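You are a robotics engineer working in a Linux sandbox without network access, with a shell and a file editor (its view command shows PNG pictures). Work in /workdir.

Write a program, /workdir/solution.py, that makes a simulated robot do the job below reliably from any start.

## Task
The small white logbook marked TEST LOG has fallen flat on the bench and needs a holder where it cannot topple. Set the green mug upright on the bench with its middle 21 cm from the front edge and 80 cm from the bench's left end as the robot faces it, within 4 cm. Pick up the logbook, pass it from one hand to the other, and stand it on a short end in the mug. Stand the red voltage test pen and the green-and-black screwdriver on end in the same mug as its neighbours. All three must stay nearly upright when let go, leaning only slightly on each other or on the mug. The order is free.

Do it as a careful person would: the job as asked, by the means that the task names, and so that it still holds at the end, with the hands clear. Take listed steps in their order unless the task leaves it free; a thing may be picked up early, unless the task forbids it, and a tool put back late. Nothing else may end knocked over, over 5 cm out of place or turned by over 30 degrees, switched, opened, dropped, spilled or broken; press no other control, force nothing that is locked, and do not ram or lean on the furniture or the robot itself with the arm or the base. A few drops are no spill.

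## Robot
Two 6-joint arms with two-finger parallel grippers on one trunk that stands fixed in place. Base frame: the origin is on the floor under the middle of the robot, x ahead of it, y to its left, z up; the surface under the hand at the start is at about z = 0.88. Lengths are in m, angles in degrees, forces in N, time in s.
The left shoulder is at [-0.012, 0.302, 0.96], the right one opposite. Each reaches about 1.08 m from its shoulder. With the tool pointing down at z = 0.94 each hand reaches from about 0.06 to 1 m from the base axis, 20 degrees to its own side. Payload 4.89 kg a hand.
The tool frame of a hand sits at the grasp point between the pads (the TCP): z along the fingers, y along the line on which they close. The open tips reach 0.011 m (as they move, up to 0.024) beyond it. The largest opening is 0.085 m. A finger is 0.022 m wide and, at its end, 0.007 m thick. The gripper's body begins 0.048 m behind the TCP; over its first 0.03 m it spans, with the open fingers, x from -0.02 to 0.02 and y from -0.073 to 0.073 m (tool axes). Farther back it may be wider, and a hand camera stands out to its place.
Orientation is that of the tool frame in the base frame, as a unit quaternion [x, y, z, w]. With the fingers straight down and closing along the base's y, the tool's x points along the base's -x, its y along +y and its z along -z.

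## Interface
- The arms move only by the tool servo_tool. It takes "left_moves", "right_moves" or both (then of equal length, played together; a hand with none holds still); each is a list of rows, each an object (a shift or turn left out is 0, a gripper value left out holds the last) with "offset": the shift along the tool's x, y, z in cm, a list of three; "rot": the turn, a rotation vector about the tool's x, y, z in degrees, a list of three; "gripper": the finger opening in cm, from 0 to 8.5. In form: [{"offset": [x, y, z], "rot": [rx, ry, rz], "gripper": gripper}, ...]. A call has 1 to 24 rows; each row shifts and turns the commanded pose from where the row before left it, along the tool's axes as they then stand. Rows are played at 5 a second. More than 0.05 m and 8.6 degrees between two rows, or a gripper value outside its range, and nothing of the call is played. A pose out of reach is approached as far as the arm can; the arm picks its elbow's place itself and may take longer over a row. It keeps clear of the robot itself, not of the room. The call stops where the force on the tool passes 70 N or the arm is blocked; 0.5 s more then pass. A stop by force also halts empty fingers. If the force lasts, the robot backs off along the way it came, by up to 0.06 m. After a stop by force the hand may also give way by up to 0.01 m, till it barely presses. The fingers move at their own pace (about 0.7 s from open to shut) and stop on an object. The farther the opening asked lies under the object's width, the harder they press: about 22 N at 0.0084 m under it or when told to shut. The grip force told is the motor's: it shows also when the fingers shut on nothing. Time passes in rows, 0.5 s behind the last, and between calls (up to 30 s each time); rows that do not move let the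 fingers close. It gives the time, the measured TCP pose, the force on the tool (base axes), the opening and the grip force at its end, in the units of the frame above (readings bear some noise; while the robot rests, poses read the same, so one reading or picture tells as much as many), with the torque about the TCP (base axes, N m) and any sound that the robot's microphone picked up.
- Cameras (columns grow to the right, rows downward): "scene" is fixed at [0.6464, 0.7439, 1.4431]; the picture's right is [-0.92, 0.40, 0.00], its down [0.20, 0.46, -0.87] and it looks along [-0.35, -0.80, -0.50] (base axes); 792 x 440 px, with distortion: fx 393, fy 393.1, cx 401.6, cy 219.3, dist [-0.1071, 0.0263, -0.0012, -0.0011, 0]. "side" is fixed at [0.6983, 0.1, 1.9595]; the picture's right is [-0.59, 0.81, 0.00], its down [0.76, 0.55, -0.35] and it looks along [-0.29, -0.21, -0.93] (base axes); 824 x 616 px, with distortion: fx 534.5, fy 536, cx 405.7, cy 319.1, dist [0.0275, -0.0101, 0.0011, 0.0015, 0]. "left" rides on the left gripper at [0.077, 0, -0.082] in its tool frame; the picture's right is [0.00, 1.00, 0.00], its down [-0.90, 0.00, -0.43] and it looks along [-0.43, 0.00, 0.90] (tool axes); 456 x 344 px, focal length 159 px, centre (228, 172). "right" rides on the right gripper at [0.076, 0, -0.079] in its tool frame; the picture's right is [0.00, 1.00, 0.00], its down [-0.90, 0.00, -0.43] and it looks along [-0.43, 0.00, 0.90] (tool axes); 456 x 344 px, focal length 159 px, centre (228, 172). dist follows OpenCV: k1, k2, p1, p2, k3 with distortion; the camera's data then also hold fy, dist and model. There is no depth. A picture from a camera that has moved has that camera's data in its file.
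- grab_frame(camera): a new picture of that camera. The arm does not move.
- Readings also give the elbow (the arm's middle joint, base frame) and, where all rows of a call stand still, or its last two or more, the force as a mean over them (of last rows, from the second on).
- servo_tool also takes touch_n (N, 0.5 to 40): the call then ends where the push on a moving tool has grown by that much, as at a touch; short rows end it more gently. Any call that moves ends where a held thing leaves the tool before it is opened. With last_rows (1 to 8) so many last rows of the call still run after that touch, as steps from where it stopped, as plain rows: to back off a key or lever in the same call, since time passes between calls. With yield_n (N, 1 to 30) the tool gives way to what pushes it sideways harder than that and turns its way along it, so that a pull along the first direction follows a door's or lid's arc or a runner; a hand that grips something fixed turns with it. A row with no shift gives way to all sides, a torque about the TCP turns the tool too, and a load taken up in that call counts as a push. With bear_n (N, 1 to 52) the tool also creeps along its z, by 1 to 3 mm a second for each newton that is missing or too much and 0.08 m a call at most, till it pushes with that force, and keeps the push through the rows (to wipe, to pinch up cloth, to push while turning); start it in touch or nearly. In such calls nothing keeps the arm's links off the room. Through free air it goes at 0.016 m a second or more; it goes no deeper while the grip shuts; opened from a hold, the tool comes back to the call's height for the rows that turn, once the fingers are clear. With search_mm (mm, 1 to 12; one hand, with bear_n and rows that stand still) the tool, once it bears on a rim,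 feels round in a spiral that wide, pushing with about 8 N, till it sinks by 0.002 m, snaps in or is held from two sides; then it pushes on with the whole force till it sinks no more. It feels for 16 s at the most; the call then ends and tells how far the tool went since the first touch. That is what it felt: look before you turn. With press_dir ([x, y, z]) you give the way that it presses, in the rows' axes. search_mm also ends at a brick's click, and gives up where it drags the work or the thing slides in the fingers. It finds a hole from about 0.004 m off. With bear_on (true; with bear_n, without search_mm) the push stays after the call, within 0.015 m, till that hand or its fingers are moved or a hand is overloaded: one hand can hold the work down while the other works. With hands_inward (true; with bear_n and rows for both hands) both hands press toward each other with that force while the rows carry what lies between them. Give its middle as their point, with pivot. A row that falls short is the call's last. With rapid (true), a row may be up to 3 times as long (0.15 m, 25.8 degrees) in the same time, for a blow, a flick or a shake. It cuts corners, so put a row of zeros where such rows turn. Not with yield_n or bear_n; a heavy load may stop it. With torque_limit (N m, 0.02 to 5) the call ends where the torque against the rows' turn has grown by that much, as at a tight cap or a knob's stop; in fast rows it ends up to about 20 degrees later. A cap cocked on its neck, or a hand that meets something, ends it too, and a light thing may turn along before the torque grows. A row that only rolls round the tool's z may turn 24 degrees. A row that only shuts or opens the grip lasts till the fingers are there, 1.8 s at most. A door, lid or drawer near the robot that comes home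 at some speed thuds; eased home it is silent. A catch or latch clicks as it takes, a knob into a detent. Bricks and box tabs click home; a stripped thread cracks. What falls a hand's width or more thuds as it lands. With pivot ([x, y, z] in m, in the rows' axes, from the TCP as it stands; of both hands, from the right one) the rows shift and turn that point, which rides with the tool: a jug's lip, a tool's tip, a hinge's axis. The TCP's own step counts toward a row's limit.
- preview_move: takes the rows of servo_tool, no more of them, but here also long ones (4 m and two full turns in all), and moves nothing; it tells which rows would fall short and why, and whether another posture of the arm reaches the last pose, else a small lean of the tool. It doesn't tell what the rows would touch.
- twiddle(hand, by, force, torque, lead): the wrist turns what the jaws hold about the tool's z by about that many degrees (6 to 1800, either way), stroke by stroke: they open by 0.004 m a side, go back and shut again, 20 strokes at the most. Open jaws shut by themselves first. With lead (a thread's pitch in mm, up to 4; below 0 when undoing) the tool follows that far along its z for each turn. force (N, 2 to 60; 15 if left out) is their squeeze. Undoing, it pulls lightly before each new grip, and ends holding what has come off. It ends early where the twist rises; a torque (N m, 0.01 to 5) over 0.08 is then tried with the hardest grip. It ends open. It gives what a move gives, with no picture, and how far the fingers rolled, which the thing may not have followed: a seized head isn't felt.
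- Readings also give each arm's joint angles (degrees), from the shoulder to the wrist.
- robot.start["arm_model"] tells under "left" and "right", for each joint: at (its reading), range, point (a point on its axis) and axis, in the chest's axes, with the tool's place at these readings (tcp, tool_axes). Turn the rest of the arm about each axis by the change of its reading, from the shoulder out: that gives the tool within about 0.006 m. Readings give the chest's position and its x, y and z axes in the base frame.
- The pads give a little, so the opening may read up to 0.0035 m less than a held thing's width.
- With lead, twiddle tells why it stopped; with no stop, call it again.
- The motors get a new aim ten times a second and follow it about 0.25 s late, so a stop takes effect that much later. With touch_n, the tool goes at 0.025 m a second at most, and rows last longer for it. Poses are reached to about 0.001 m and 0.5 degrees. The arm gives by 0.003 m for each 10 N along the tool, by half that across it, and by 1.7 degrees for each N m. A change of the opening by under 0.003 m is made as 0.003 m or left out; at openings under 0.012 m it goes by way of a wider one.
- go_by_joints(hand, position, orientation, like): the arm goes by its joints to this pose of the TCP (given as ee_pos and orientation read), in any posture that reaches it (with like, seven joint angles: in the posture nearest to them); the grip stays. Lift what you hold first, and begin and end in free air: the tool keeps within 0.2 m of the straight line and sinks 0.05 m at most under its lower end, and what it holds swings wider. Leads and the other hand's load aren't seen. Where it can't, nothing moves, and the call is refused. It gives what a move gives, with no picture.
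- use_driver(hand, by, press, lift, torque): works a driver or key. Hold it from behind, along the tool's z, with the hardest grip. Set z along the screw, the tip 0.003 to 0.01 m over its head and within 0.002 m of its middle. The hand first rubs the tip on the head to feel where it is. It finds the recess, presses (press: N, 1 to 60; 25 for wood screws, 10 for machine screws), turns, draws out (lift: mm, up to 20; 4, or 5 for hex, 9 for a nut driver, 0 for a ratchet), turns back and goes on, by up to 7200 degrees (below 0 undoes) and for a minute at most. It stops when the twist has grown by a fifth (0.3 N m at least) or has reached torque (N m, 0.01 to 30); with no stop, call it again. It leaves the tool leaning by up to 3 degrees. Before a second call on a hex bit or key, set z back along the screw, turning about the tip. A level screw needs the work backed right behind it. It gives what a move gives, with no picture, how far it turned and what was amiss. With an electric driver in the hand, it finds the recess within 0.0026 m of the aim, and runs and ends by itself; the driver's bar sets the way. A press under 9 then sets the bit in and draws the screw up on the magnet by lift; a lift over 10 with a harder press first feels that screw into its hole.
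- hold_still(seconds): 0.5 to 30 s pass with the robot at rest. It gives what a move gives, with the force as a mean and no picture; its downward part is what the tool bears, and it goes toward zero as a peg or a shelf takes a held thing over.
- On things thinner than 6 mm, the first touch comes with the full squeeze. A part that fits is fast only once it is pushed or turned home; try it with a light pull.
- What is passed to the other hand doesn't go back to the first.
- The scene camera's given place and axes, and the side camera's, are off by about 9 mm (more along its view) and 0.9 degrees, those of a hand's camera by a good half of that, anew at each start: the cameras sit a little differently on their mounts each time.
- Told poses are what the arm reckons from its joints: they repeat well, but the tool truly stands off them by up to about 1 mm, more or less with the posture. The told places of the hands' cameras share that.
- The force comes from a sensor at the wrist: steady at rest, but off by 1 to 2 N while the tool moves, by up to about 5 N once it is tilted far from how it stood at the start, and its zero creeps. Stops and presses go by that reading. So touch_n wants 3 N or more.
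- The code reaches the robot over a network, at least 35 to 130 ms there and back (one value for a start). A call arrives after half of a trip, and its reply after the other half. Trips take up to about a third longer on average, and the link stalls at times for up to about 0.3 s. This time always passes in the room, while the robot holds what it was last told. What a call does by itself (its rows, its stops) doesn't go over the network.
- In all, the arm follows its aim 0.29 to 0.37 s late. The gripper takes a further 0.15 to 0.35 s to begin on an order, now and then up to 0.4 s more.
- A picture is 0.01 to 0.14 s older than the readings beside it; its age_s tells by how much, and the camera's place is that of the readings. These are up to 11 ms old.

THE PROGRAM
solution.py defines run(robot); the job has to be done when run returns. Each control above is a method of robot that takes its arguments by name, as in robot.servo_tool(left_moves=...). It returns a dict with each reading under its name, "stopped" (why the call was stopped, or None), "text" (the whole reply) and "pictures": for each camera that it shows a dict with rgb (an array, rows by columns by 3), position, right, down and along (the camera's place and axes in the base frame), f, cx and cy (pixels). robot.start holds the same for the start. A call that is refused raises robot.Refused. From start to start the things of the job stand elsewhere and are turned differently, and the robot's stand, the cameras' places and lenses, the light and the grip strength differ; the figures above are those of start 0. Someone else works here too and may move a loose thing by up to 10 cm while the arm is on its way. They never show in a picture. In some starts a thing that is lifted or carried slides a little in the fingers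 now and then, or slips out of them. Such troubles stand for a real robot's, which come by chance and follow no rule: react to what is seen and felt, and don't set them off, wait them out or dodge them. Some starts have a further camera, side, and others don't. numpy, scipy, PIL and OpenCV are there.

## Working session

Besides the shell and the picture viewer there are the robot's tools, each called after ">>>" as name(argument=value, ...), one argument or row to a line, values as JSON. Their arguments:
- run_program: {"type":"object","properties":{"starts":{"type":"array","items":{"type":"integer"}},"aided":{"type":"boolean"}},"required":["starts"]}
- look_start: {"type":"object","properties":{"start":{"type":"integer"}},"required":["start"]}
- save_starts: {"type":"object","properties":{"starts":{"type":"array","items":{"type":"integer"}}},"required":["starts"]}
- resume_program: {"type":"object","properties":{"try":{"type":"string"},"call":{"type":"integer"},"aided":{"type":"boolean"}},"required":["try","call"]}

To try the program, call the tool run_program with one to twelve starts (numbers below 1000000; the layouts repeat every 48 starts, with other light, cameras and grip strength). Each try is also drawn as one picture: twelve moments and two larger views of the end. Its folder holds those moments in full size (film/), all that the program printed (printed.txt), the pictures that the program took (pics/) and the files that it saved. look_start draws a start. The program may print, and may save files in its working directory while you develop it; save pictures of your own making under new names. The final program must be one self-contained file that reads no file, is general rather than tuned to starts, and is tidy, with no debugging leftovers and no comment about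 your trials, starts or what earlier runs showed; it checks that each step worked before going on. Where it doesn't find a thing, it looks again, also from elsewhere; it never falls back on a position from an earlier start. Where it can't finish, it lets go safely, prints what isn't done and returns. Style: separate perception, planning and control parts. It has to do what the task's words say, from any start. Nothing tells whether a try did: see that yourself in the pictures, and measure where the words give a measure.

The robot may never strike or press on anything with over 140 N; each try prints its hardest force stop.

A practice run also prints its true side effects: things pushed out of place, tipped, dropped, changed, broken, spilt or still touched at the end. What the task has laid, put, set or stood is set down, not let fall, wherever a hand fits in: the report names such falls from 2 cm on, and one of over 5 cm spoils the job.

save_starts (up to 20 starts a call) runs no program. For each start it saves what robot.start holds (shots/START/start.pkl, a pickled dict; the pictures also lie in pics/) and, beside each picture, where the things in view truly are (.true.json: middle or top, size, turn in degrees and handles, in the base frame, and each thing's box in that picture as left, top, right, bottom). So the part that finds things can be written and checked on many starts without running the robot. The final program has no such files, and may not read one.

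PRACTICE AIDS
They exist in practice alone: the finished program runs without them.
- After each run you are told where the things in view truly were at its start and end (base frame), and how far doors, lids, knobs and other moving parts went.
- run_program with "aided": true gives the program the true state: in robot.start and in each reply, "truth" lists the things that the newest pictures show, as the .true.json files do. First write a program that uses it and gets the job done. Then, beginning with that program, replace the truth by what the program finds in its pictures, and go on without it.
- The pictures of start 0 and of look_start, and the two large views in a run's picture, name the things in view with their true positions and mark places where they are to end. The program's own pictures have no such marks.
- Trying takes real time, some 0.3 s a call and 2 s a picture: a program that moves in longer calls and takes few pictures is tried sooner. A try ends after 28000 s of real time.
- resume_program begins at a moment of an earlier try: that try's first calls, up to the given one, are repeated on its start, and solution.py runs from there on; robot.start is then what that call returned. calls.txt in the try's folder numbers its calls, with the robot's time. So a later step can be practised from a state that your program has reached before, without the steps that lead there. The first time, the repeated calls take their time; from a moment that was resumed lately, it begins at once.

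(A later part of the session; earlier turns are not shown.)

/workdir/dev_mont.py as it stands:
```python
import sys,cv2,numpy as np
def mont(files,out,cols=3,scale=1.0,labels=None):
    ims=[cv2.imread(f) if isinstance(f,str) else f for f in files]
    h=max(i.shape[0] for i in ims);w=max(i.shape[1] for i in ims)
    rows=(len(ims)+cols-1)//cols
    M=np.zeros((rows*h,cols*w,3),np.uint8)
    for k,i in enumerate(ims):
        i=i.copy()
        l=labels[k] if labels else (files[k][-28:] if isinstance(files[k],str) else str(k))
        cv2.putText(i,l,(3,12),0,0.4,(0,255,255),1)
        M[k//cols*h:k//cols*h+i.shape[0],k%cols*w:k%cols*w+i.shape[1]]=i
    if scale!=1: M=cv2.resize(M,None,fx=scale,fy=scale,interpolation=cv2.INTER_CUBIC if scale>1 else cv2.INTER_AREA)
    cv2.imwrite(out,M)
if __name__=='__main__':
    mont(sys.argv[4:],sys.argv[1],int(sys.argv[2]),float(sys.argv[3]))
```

View /workdir/v/a.png

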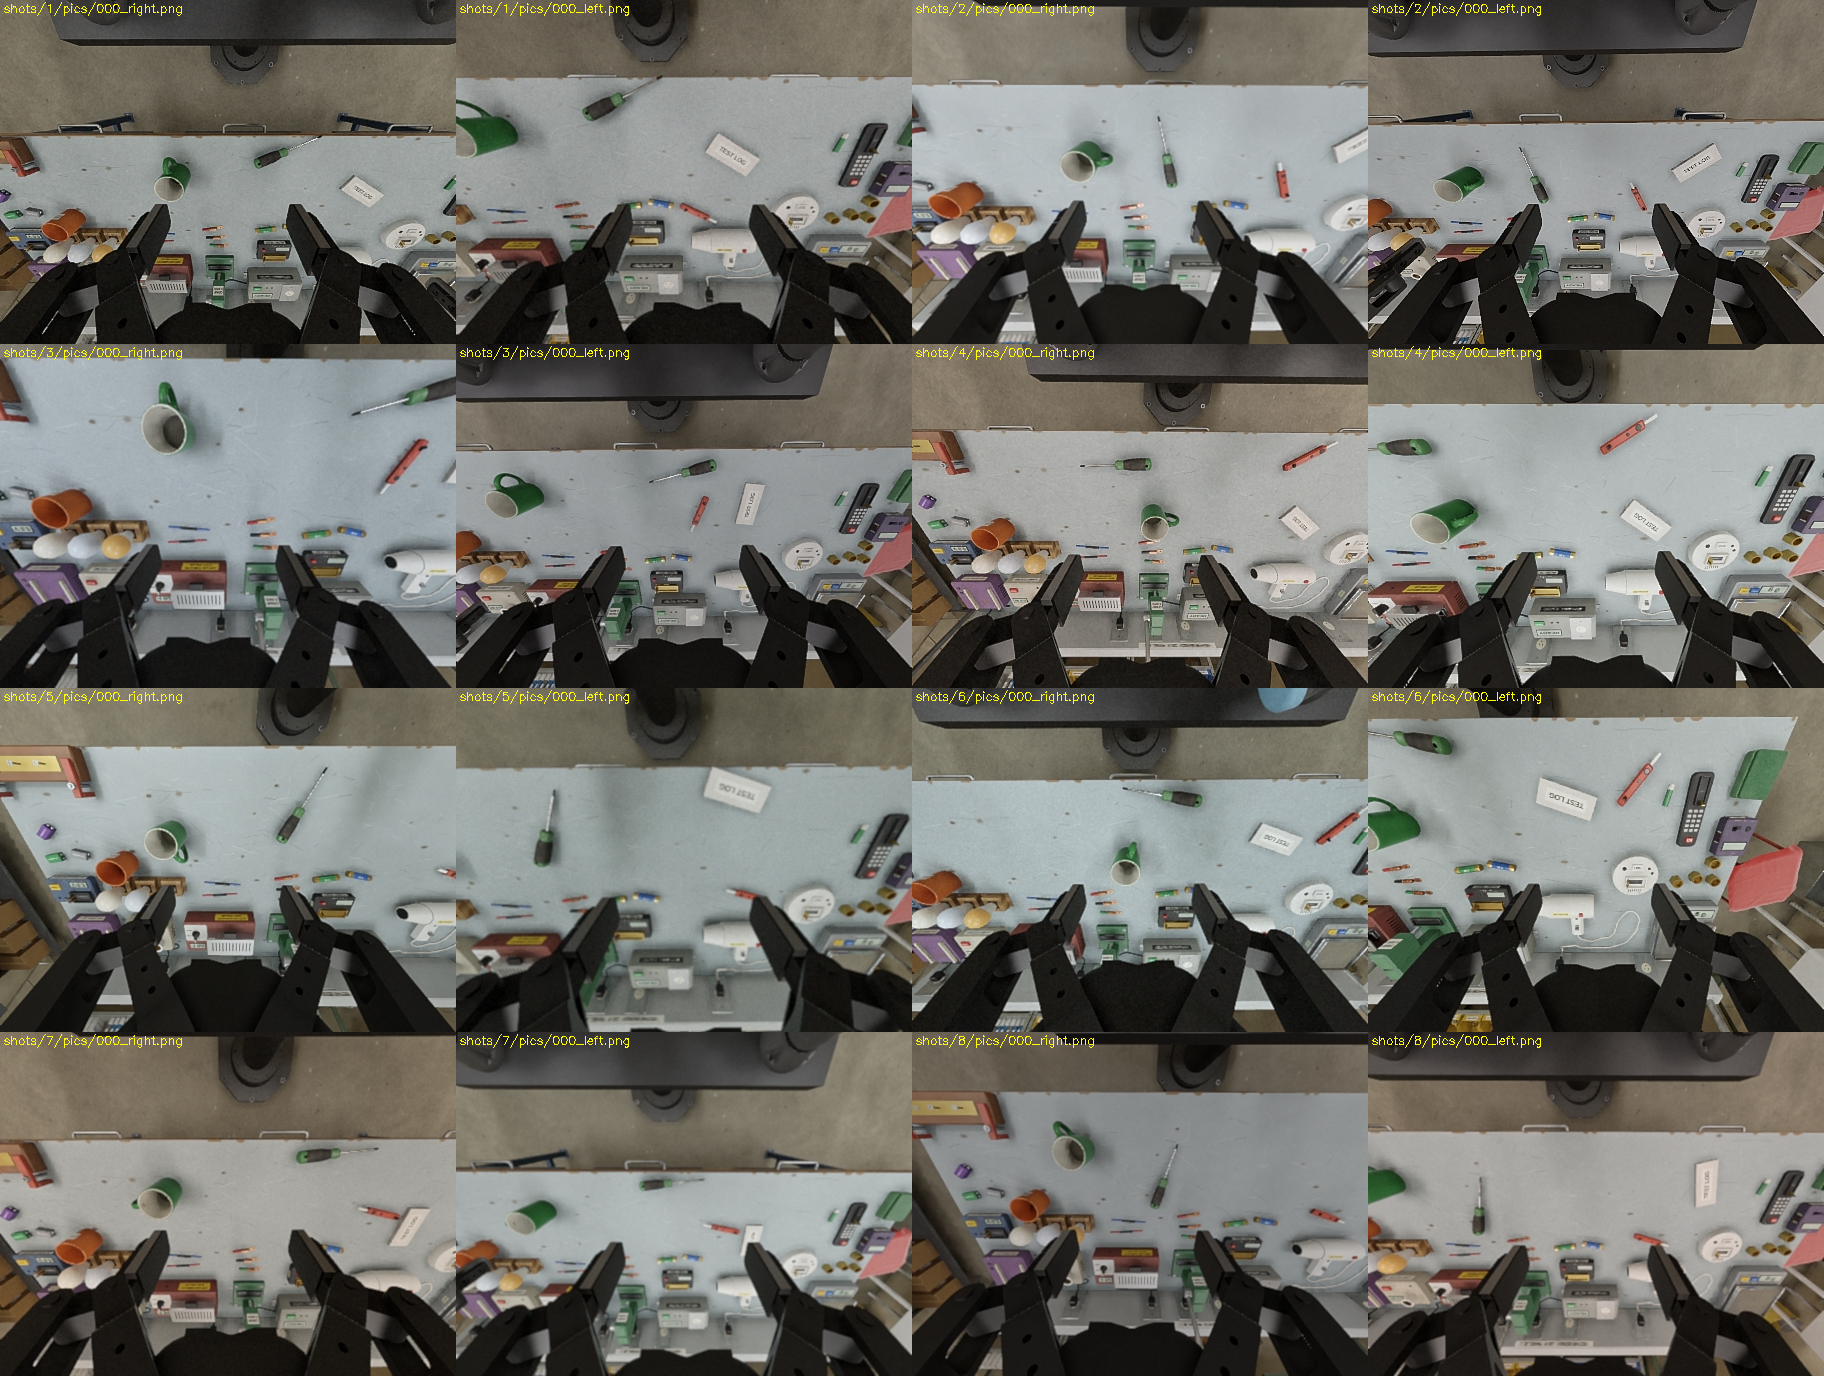

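View /workdir/v/b.png

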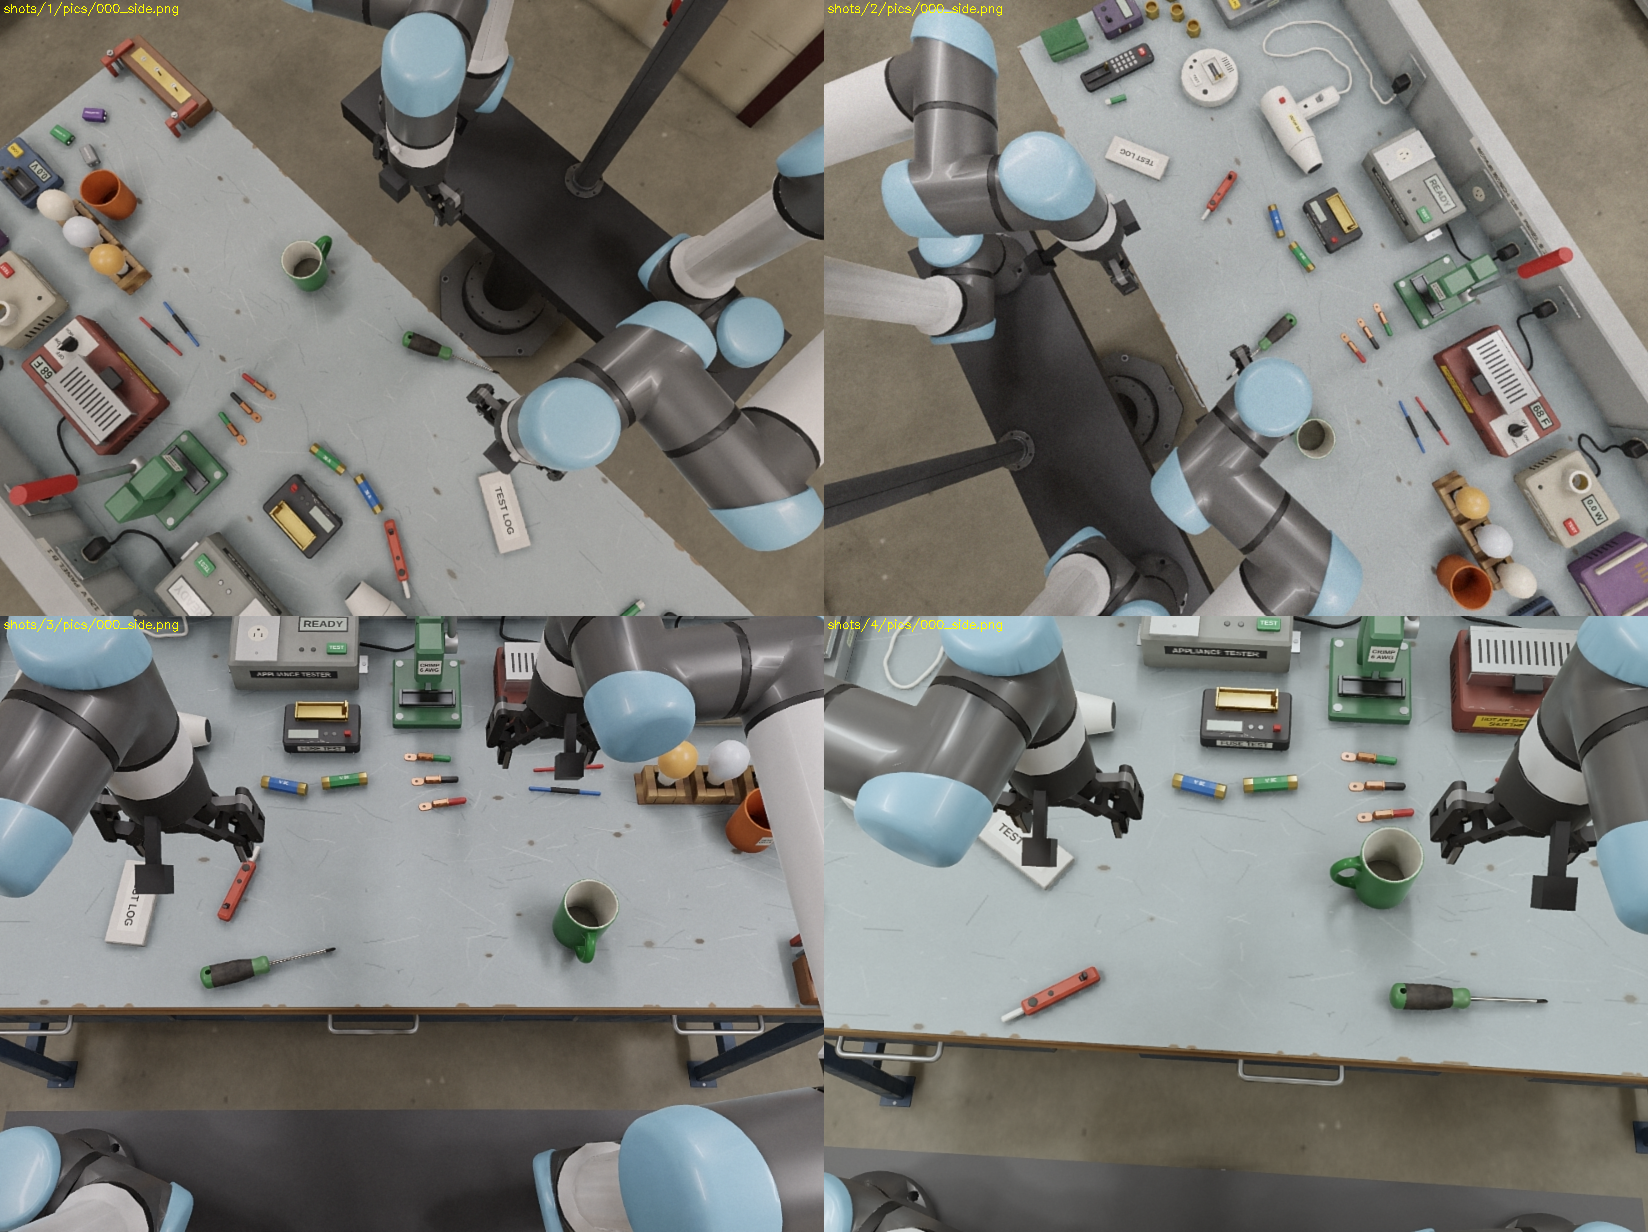

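View /workdir/v/c.png

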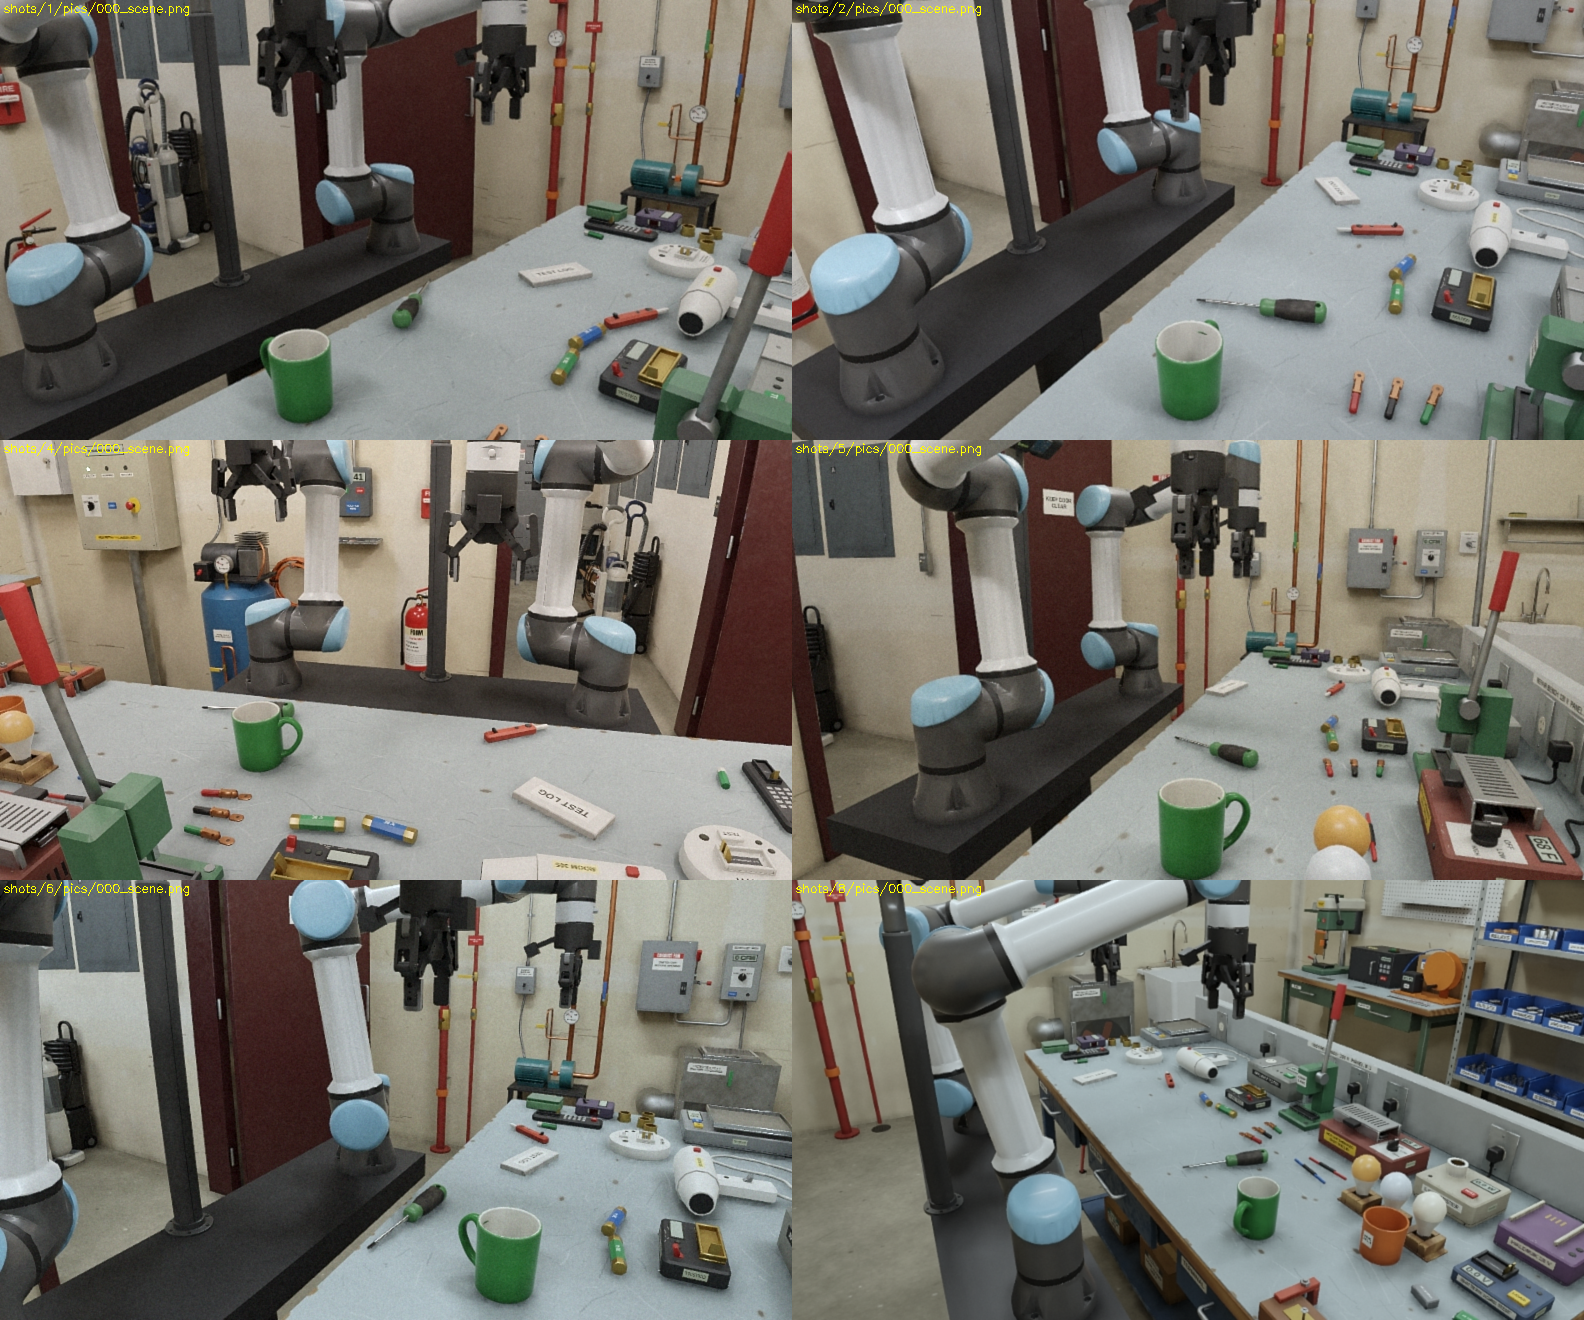

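```bash
cd /workdir; mkdir -p dev; cat > dev/explib.py <<'E'
import numpy as np, pickle, time
from scipy.spatial.transform import Rotation as Rot
UP=np.array([0,0,1.])
def tool_axes(yaw,pitch):
    d=np.array([np.cos(np.radians(yaw)),np.sin(np.radians(yaw)),0]);c,s=np.cos(np.radians(pitch)),np.sin(np.radians(pitch))
    x=d*c+UP*s;z=d*s-UP*c
    return np.column_stack([x,np.cross(z,x),z])
class X:
    def __init__(s,robot):
        s.r=robot;s.last=robot.start;s.log=[];s.ang={h:np.array([180.,0]) for h in('left','right')}
    def pose(s,h):
        return np.array(s.last[h+'_ee_pos']),Rot.from_quat(s.last[h+'_orientation']).as_matrix()
    def go(s,h,p,yaw=None,pitch=None,g=None,step=0.045,**kw):
        p=np.array(p,float);p0,R0=s.pose(h);a0=s.ang[h];a1=np.array([a0[0] if yaw is None else yaw,a0[1] if pitch is None else pitch])
        n=int(max(1,np.ceil(np.linalg.norm(p-p0)/step),np.ceil(np.linalg.norm(a1-a0)/7.5)))
        rows=[];pp,RR=p0,R0
        for i in range(1,n+1):
            t=i/n;pn=p0+(p-p0)*t;Rn=tool_axes(*(a0+(a1-a0)*t))
            r={'offset':(RR.T@(pn-pp)*100).tolist(),'rot':Rot.from_matrix(RR.T@Rn).as_rotvec(degrees=True).tolist()}
            if g is not None:r['gripper']=g
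            rows.append(r);pp,RR=pn,Rn
        for k in range(0,n,24):
            t0=time.time();s.last=s.r.servo_tool(**{h+'_moves':rows[k:k+24]},**kw)
        s.ang[h]=a1
        q,Rq=s.pose(h)
        print(h,'t',s.last['time'],'err',np.round((q-p)*1e3,1),np.round(Rot.from_matrix(Rq.T@tool_axes(*a1)).as_rotvec(degrees=True),2),'stop',s.last['stopped'],'F',s.last[h+'_wrist_force'],'w',s.last[h+'_gripper_width'],s.last[h+'_finger_force'],'q',s.last[h+'_joint angles'],list(s.last.get('pictures',{})))
    def grip(s,h,g):
        s.last=s.r.servo_tool(**{h+'_moves':[{'gripper':g}]});print('grip',g,s.last[h+'_gripper_width'],s.last[h+'_finger_force'],s.last['time'])
    def snap(s,c):
        r=s.r.grab_frame(camera=c);s.log.append((c,r,s.last));return r
    def save(s): pickle.dump(s.log,open('log.pkl','wb'))
E
cat > dev/e1.py <<'E'
def run(robot):
    x=X(robot)
    x.go('left',[0.45,0.55,1.2],g=8.5);print(x.last['text'])
    r=x.snap('left');print(r['text'],[k for k in r])
    x.go('left',[0.55,0.3,1.05]);x.snap('left')
    x.go('left',[0.5,0.3,1.05],yaw=90);x.snap('left')
    x.go('left',[0.5,0.3,1.05],yaw=164-180+0.,pitch=0) if 0 else None
    x.go('left',[0.579,0.325,0.96],yaw=164,pitch=30);x.snap('left')
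    x.go('left',[0.579,0.325,0.92],yaw=164,pitch=45);x.snap('left')
    x.go('left',[0.45,0.212,1.0],yaw=81,pitch=30);x.snap('left')
    x.go('left',[0.45,0.212,0.93],yaw=81,pitch=45);x.snap('left')
    x.go('left',[0.5,0.05,1.0],yaw=180,pitch=0,g=0);x.snap('left')
    x.go('left',[0.5,0.05,0.92],g=0)
    x.go('left',[0.5,0.05,0.89],touch_n=4,step=0.002);print(x.last['text'])
    x.go('left',[0.5,0.05,0.93]);
    x.go('left',[0.5,0.05,0.93],pitch=45);
    x.go('left',[0.5,0.05,0.89],touch_n=4,step=0.002);print(x.last['text']);x.snap('left');x.snap('scene')
    x.go('left',[0.5,0.05,1.0]);
    x.go('left',[0.45,0.4,1.2],pitch=0);
    x.go('right',[0.443,-0.239,1.0],yaw=206,pitch=30);x.snap('right')
    x.go('right',[0.443,-0.239,0.94],yaw=206,pitch=45);x.snap('right')
    x.go('right',[0.443,-0.239,1.1],yaw=180,pitch=0);x.snap('right')
    x.go('right',[0.427,-0.444,1.08],yaw=180,pitch=25);x.snap('right')
    x.go('right',[0.427,-0.444,1.02],yaw=180,pitch=45);x.snap('right')
    x.go('right',[0.427,-0.444,1.02],yaw=180,pitch=0,g=0);x.snap('right')
    x.save()
E
cat dev/explib.py dev/e1.py > solution.py
```

```text
(no output)
```

>>> run_program(
  starts=[0],
  aided=true,
)

```text
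start 0: the program ran to its end; ended at 47 s after 37 calls; force stops 0; side effects: none; picture: runs/003_start0/film.png
truly, at the start (base frame, m): mug middle [0.441, -0.455, 0.927], turned -38.0 degrees; repair bench top top [0.73, -0.05, 0.88], turned -90.0 degrees; fire test logbook middle [0.45, 0.212, 0.886], turned 81.0 degrees; voltage test pen middle [0.579, 0.325, 0.888], turned 164.0 degrees; cross screwdriver middle [0.443, -0.239, 0.895], turned 26.0 degrees; amber bulb middle [0.73, -0.53, 0.938], turned 90.0 degrees; sleeved wire splice middle [0.725, -0.37, 0.883], turned 85.0 degrees; cable lug middle [0.7, -0.164, 0.886], turned 99.0 degrees; sleeved wire splice middle [0.77, -0.38, 0.883], turned 94.0 degrees; daylight bulb middle [0.73, -0.61, 0.938], turned 90.0 degrees; cable lug middle [0.745, -0.152, 0.886], turned 92.0 degrees; shrinker lid middle [0.901, -0.343, 0.966], turned to -0.0 degrees (shut 0.0, open 100.0); crimping lever middle [0.933, -0.174, 1.143], turned to -0.0 degrees (shut 0.0, open 75.0); sleeve shrinker dial middle [0.888, -0.46, 0.95], turned to 0.0 degrees (shut 0.0, open 120.0); dead battery tub middle [0.647, -0.665, 0.918], turned 90.0 degrees; cable lug middle [0.79, -0.14, 0.886], turned 85.0 degrees
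truly, at the end (base frame, m): mug middle [0.441, -0.455, 0.927], turned -38.0 degrees; repair bench top top [0.73, -0.05, 0.88], turned -90.0 degrees; fire test logbook middle [0.45, 0.212, 0.886], turned 81.0 degrees; voltage test pen middle [0.579, 0.325, 0.888], turned 164.0 degrees; cross screwdriver middle [0.443, -0.239, 0.895], turned 26.0 degrees; amber bulb middle [0.73, -0.53, 0.938], turned 90.0 degrees; terminal drawer middle [0.519, -0.61, 0.757], slid to 0.0 (shut 0.0, open 0.36); dead battery tub middle [0.647, -0.665, 0.918], turned 90.0 degrees; sleeved wire splice middle [0.725, -0.37, 0.883], turned 85.0 degrees; daylight bulb middle [0.73, -0.61, 0.938], turned 90.0 degrees; voltage test pen switch middle [0.626, 0.311, 0.899], turned to -20.0 degrees (shut -20.0, open 20.0); bulb holding block middle [0.73, -0.61, 0.894], turned 90.0 degrees; sleeved wire splice middle [0.77, -0.38, 0.883], turned 94.0 degrees; penlight cell middle [0.5, 0.61, 0.886], turned 170.0 degrees; warm white bulb middle [0.73, -0.69, 0.938], turned 90.0 degrees; cable lug middle [0.7, -0.164, 0.886], turned 99.0 degrees
truly, parts that move: shrinker lid turns from 0 (shut) to 100 (open) degrees: -0 at the start, -0 to -0 on the way, -0 at the end; crimping lever turns from 0 (shut) to 75 (open) degrees: -0 at the start, -0 to -0 on the way, -0 at the end; sleeve shrinker dial turns from 0 (shut) to 120 (open) degrees: 0 at the start, 0 to 0 on the way, 0 at the end; remote battery bay spring contact slides from 0 (shut) to 8 (open) mm: -0 at the start, -0 to -0 on the way, -0 at the end; guest room smoke alarm test key slides from 0 (shut) to 3 (open) mm: -0 at the start, -0 to -0 on the way, -0 at the end; smoke alarm battery bay spring contact slides from 0 (shut)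 to 6 (open) mm: -0 at the start, -0 to -0 on the way, -0 at the end; guest room remote power key slides from 0 (shut) to 3 (open) mm: -0 at the start, -0 to -0 on the way, -0 at the end; voltage test pen switch turns from -20 (shut) to 20 (open) degrees: -20 at the start, -20 to -20 on the way, -20 at the end
 [-0.11 -0.03 -0.04] stop None F [0.8, 0.4, 0.2] w 0.0 17.6 q [20.3, 37.4, 0.0, 71.7, 65.9, 75.6, 14.7] []
left t 31.6 err [-0.1  0.1 15.6] [-0.11 -0.18 -0.04] stop stopped in row 15 (left hand): the force on the tool changed by as much as was asked; the commanded pose now lies on the row's line, as far along as the tool got F [0.7, 1.0, 0.7] w 0.0 17.3 q [20.3, 38.7, 0.0, 73.3, 68.7, 75.6, 14.6] []
time: 31.6
left_ee_pos: [0.4999, 0.0501, 0.9056]
left_orientation: [0.0, 0.923, -0.001, -0.384]
left_wrist_force: [0.7, 1.0, 0.7]
left_ft_torque: [-0.18, 0.13, 0.1]
left_gripper_width: 0.0
left_finger_force: 17.3
left_joint angles: [20.3, 38.7, 0.0, 73.3, 68.7, 75.6, 14.6]
left_elbow: [0.307, 0.3209, 1.2921]
right_ee_pos: [0.5374, -0.3412, 1.196]
right_orientation: [0.0, 1.0, 0.0, -0.001]
right_wrist_force: [-0.6, -0.1, -0.5]
right_ft_torque: [0.02, -0.09, 0.0]
right_gripper_width: 0.0852
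right_finger_force: 0.0
right_joint angles: [-6.7, -3.1, 0.0, 85.3, 82.1, 90.0, -6.7]
right_elbow: [0.0381, -0.4099, 1.384]
left joints allow a turn about the tool's z of: [190.0, -160.0]
chest position: [0.0001, -0.0001, 0.9599]
chest axes: [[1.0, 0.0, 0.0], [0.0, 1.0, 0.0], [0.0, 0.0, 1.0]]
stopped in row 15 (left hand): the force on the tool changed by as much as was asked; the commanded pose now lies on the row's line, as far along as the tool got
left t 33.0 err [ 0.6 -0.3  0. ] [-0.26  0.08  0.02] stop None F [0.3, -0.1, -0.5] w 0.0 18.0 q [20.3, 34.9, 0.0, 65.3, 57.1, 75.6, 14.7] []
left t 35.8 err [ 0.4 -0.8  0.9] [ 0.34 -0.34  0.11] stop None F [-0.2, 0.1, -1.6] w 0.0 17.5 q [-16.7, -15.8, 0.0, 94.9, 78.8, 90.4, -16.6] []
right t 37.7 err [-0.4 -0.1  0.2] [-0.19 -0.13  0.04] stop None F [-0.6, 0.6, 0.5] w 0.0852 0.2 q [11.3, 9.2, 0.0, 98.8, 78.7, 97.5, -12.9] []
right t 39.0 err [ 0.   0.3 -0.6] [0.04 0.12 0.16] stop None F [-0.9, 1.9, 1.7] w 0.0852 0.1 q [12.5, 21.6, 0.0, 94.8, 72.3, 99.4, -9.8] []
right t 41.2 err [-0.5 -0.5  0.5] [ 0.23 -0.   -0.23] stop None F [0.2, -0.3, -0.9] w 0.0852 0.2 q [6.7, -12.2, 0.0, 107.0, 94.9, 89.9, 6.9] []
right t 43.1 err [0.8 0.3 0.6] [-0.11  0.04 -0.02] stop None F [-0.1, 1.5, 0.8] w 0.0852 0.0 q [-19.4, -4.1, 0.0, 100.5, 72.8, 98.1, -17.7] []
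right t 44.5 err [ 0.4 -0.3  0.3] [-0.17 -0.03 -0.19] stop None F [-0.8, 2.5, 0.9] w 0.0852 0.0 q [-16.9, 10.3, 0.0, 97.1, 63.7, 102.0, -12.0] []
right t 46.5 err [-0.1  0.  -0.4] [-0.11 -0.11  0.  ] stop None F [0.2, 0.0, -0.5] w 0.0 17.3 q [-25.1, -18.7, 0.0, 123.6, 104.9, 90.1, -25.1] []
```

```bash
cd /workdir; ls runs/003_start0 runs/003_start0/pics | head -60; cut -c1-260 runs/003_start0/printed.txt | grep -v -E "^(left_|right_|chest)" | head -40; python3 dev_mont.py v/a.png 3 1.35 $(ls runs/003_start0/pics/*_left.png | tail -n +2)
```

```text
runs/003_start0:
calls.txt
film
film.png
log.pkl
pics
printed.txt
solution.py

runs/003_start0/pics:
000_left.json
000_left.png
000_right.json
000_right.png
000_scene.json
000_scene.png
000_side.json
000_side.png
002_left.json
002_left.png
005_left.json
005_left.png
007_left.json
007_left.png
010_left.json
010_left.png
012_left.json
012_left.png
014_left.json
014_left.png
017_left.json
017_left.png
019_left.json
019_left.png
027_left.json
027_left.png
028_scene.json
028_scene.png
033_right.json
033_right.png
035_right.json
035_right.png
037_right.json
037_right.png
040_right.json
040_right.png
042_right.json
042_right.png
044_right.json
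044_right.png
left t 3.0 err [ 1.2 -1.  -0.4] [-0.34  0.23  0.23] stop None F [-0.7, 0.5, -0.1] w 0.0852 0.1 q [-37.4, -13.2, 0.0, 93.2, 80.0, 89.7, -37.2] []
time: 3.0
left joints allow a turn about the tool's z of: [130.0, -210.0]
taken ['stopped', 'text', 'taken', 'truth', 'pictures']
left t 5.4 err [-2.6 -0.1 -1.9] [ 0.23 -0.46 -0.34] stop None F [0.3, -0.2, -0.2] w 0.0852 0.0 q [-1.5, 0.7, 0.0, 103.2, 103.6, 90.2, -1.8] []
left t 8.6 err [0.6 0.5 0.4] [ 0.24 -0.08  0.16] stop None F [0.4, 0.9, -0.5] w 0.0852 0.1 q [-1.9, -6.2, 0.0, 109.6, 103.6, 90.0, -91.7] []
left t 11.6 err [ 0.1 -0.8 -0.2] [ 0.31  0.11 -0.23] stop None F [-0.3, -0.4, -0.6] w 0.0852 0.0 q [-0.3, 24.5, 0.0, 84.7, 80.4, 98.4, -14.5] []
left t 12.8 err [0.1 0.  0.2] [-0.37  0.05 -0.08] stop None F [-0.3, -1.3, 1.0] w 0.0852 0.0 q [0.6, 35.7, 0.0, 75.8, 67.7, 100.5, -11.1] []
left t 16.0 err [ 0.2  0.1 -0.1] [-0.16  0.    0.06] stop None F [0.1, -1.1, 0.5] w 0.0852 0.0 q [25.7, 2.7, 0.0, 111.1, 104.1, 118.6, -70.8] []
left t 17.2 err [-0.5  0.1  0.1] [ 0.23 -0.14 -0.04] stop None F [0.0, -1.4, -0.2] w 0.0852 0.1 q [31.4, 13.5, 0.0, 113.7, 106.5, 131.2, -59.9] []
left t 21.2 err [ 1.2  0.1 -0.2] [ 0.23 -0.11  0.11] stop None F [-0.4, 1.2, -0.1] w 0.0 17.3 q [26.6, 12.5, 0.0, 97.3, 109.7, 90.1, 26.7] []
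left t 22.4 err [-0.4 -0.7  0.3] [-0.34 -0.11  0.11] stop None F [0.1, 1.0, 0.4] w 0.0 17.9 q [26.5, 16.9, 0.0, 104.5, 121.5, 89.7, 26.6] []
left t 25.1 err [-0.5 -0.6 14.6] [0.11 0.11 0.11] stop stopped in row 10 (left hand): the force on the tool changed by as much as was asked; the commanded pose now lies on the row's line, as far along as the tool got F [0.8, 0.8, 0.3] w 0.0 17.7 q [26.7, 18.2,
time: 25.1
left joints allow a turn about the tool's z of: [200.0, -140.0]
stopped in row 10 (left hand): the force on the tool changed by as much as was asked; the commanded pose now lies on the row's line, as far along as the tool got
left t 26.0 err [-0.1  0.3 -0.1] [ 0.11  0.23 -0.46] stop None F [-0.2, 1.0, -1.0] w 0.0 17.6 q [26.6, 16.3, 0.0, 103.7, 120.1, 90.2, 26.3] []
left t 27.9 err [ 0.  -0.2  0.2] [-0.11 -0.03 -0.04] stop None F [0.8, 0.4, 0.2] w 0.0 17.6 q [20.3, 37.4, 0.0, 71.7, 65.9, 75.6, 14.7] []
left t 31.6 err [-0.1  0.1 15.6] [-0.11 -0.18 -0.04] stop stopped in row 15 (left hand): the force on the tool changed by as much as was asked; the commanded pose now lies on the row's line, as far along as the tool got F [0.7, 1.0, 0.7] w 0.0 17.3 q [20.3, 38
time: 31.6
left joints allow a turn about the tool's z of: [190.0, -160.0]
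stopped in row 15 (left hand): the force on the tool changed by as much as was asked; the commanded pose now lies on the row's line, as far along as the tool got
left t 33.0 err [ 0.6 -0.3  0. ] [-0.26  0.08  0.02] stop None F [0.3, -0.1, -0.5] w 0.0 18.0 q [20.3, 34.9, 0.0, 65.3, 57.1, 75.6, 14.7] []
left t 35.8 err [ 0.4 -0.8  0.9] [ 0.34 -0.34  0.11] stop None F [-0.2, 0.1, -1.6] w 0.0 17.5 q [-16.7, -15.8, 0.0, 94.9, 78.8, 90.4, -16.6] []
right t 37.7 err [-0.4 -0.1  0.2] [-0.19 -0.13  0.04] stop None F [-0.6, 0.6, 0.5] w 0.0852 0.2 q [11.3, 9.2, 0.0, 98.8, 78.7, 97.5, -12.9] []
right t 39.0 err [ 0.   0.3 -0.6] [0.04 0.12 0.16] stop None F [-0.9, 1.9, 1.7] w 0.0852 0.1 q [12.5, 21.6, 0.0, 94.8, 72.3, 99.4, -9.8] []
right t 41.2 err [-0.5 -0.5  0.5] [ 0.23 -0.   -0.23] stop None F [0.2, -0.3, -0.9] w 0.0852 0.2 q [6.7, -12.2, 0.0, 107.0, 94.9, 89.9, 6.9] []
right t 43.1 err [0.8 0.3 0.6] [-0.11  0.04 -0.02] stop None F [-0.1, 1.5, 0.8] w 0.0852 0.0 q [-19.4, -4.1, 0.0, 100.5, 72.8, 98.1, -17.7] []
right t 44.5 err [ 0.4 -0.3  0.3] [-0.17 -0.03 -0.19] stop None F [-0.8, 2.5, 0.9] w 0.0852 0.0 q [-16.9, 10.3, 0.0, 97.1, 63.7, 102.0, -12.0] []
right t 46.5 err [-0.1  0.  -0.4] [-0.11 -0.11  0.  ] stop None F [0.2, 0.0, -0.5] w 0.0 17.3 q [-25.1, -18.7, 0.0, 123.6, 104.9, 90.1, -25.1] []
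```

View /workdir/v/a.png

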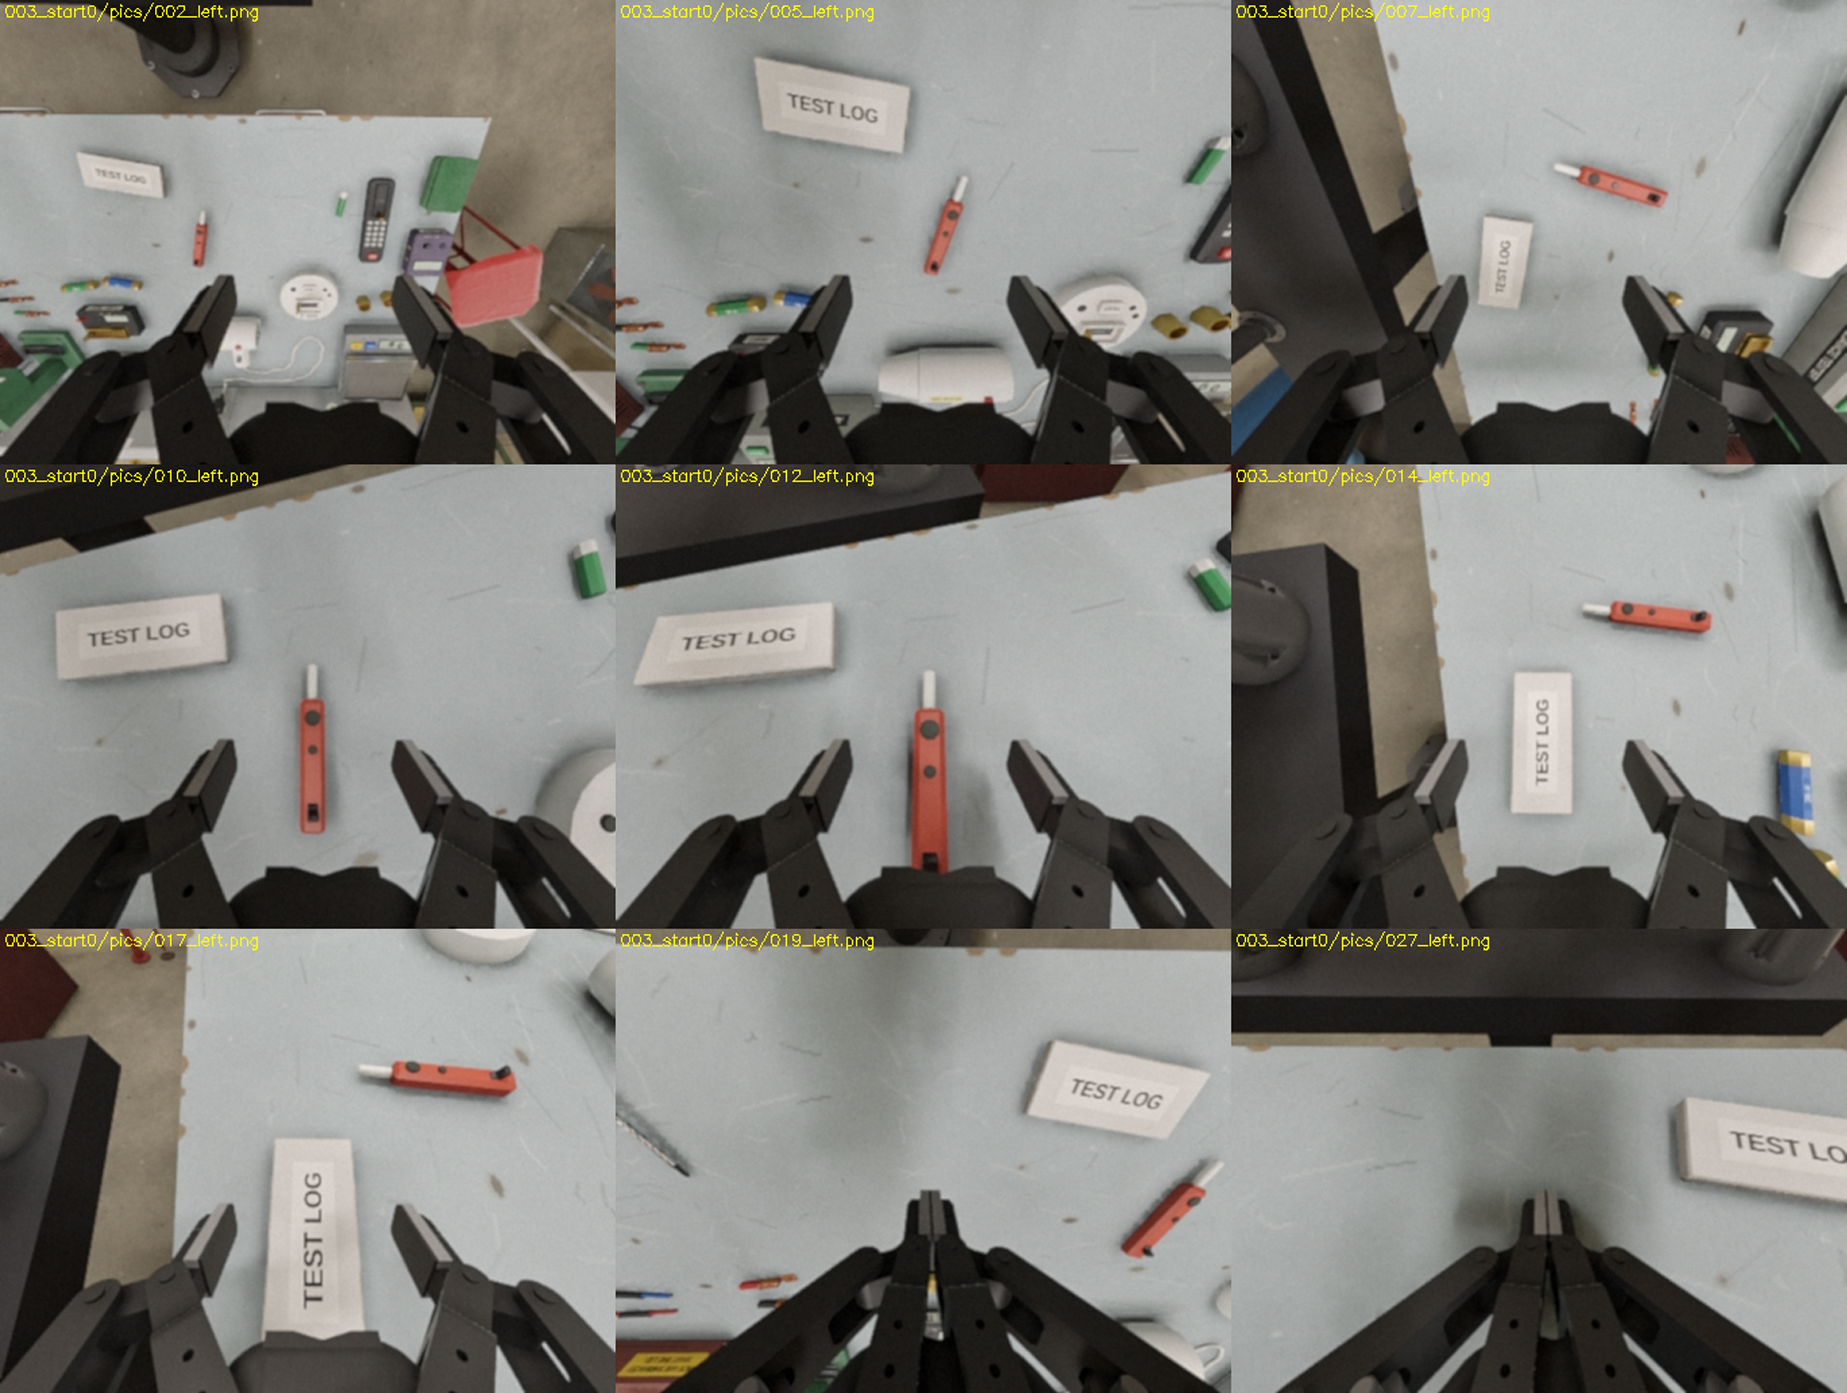

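```bash
cd /workdir; python3 dev_mont.py v/a.png 3 1.35 $(ls runs/003_start0/pics/*_right.png | tail -n +2); python3 -c "
import cv2,numpy as np
from dev_mont import mont
P='runs/003_start0/pics/'
def c(f,x,y,w=130,h=70,s=6): return cv2.resize(cv2.imread(f)[y:y+h,x:x+w],None,fx=s,fy=s,interpolation=cv2.INTER_CUBIC)
mont([c(P+'017_left.png',260,75),c(P+'014_left.png',245,80),c(P+'028_scene.png',280,350),c('shots/4/pics/000_scene.png',450,260),c('shots/4/pics/000_side.png',165,345),c('shots/1/pics/000_scene.png',570,285)],'v/b.png',2)"
```

```text
(no output)
```

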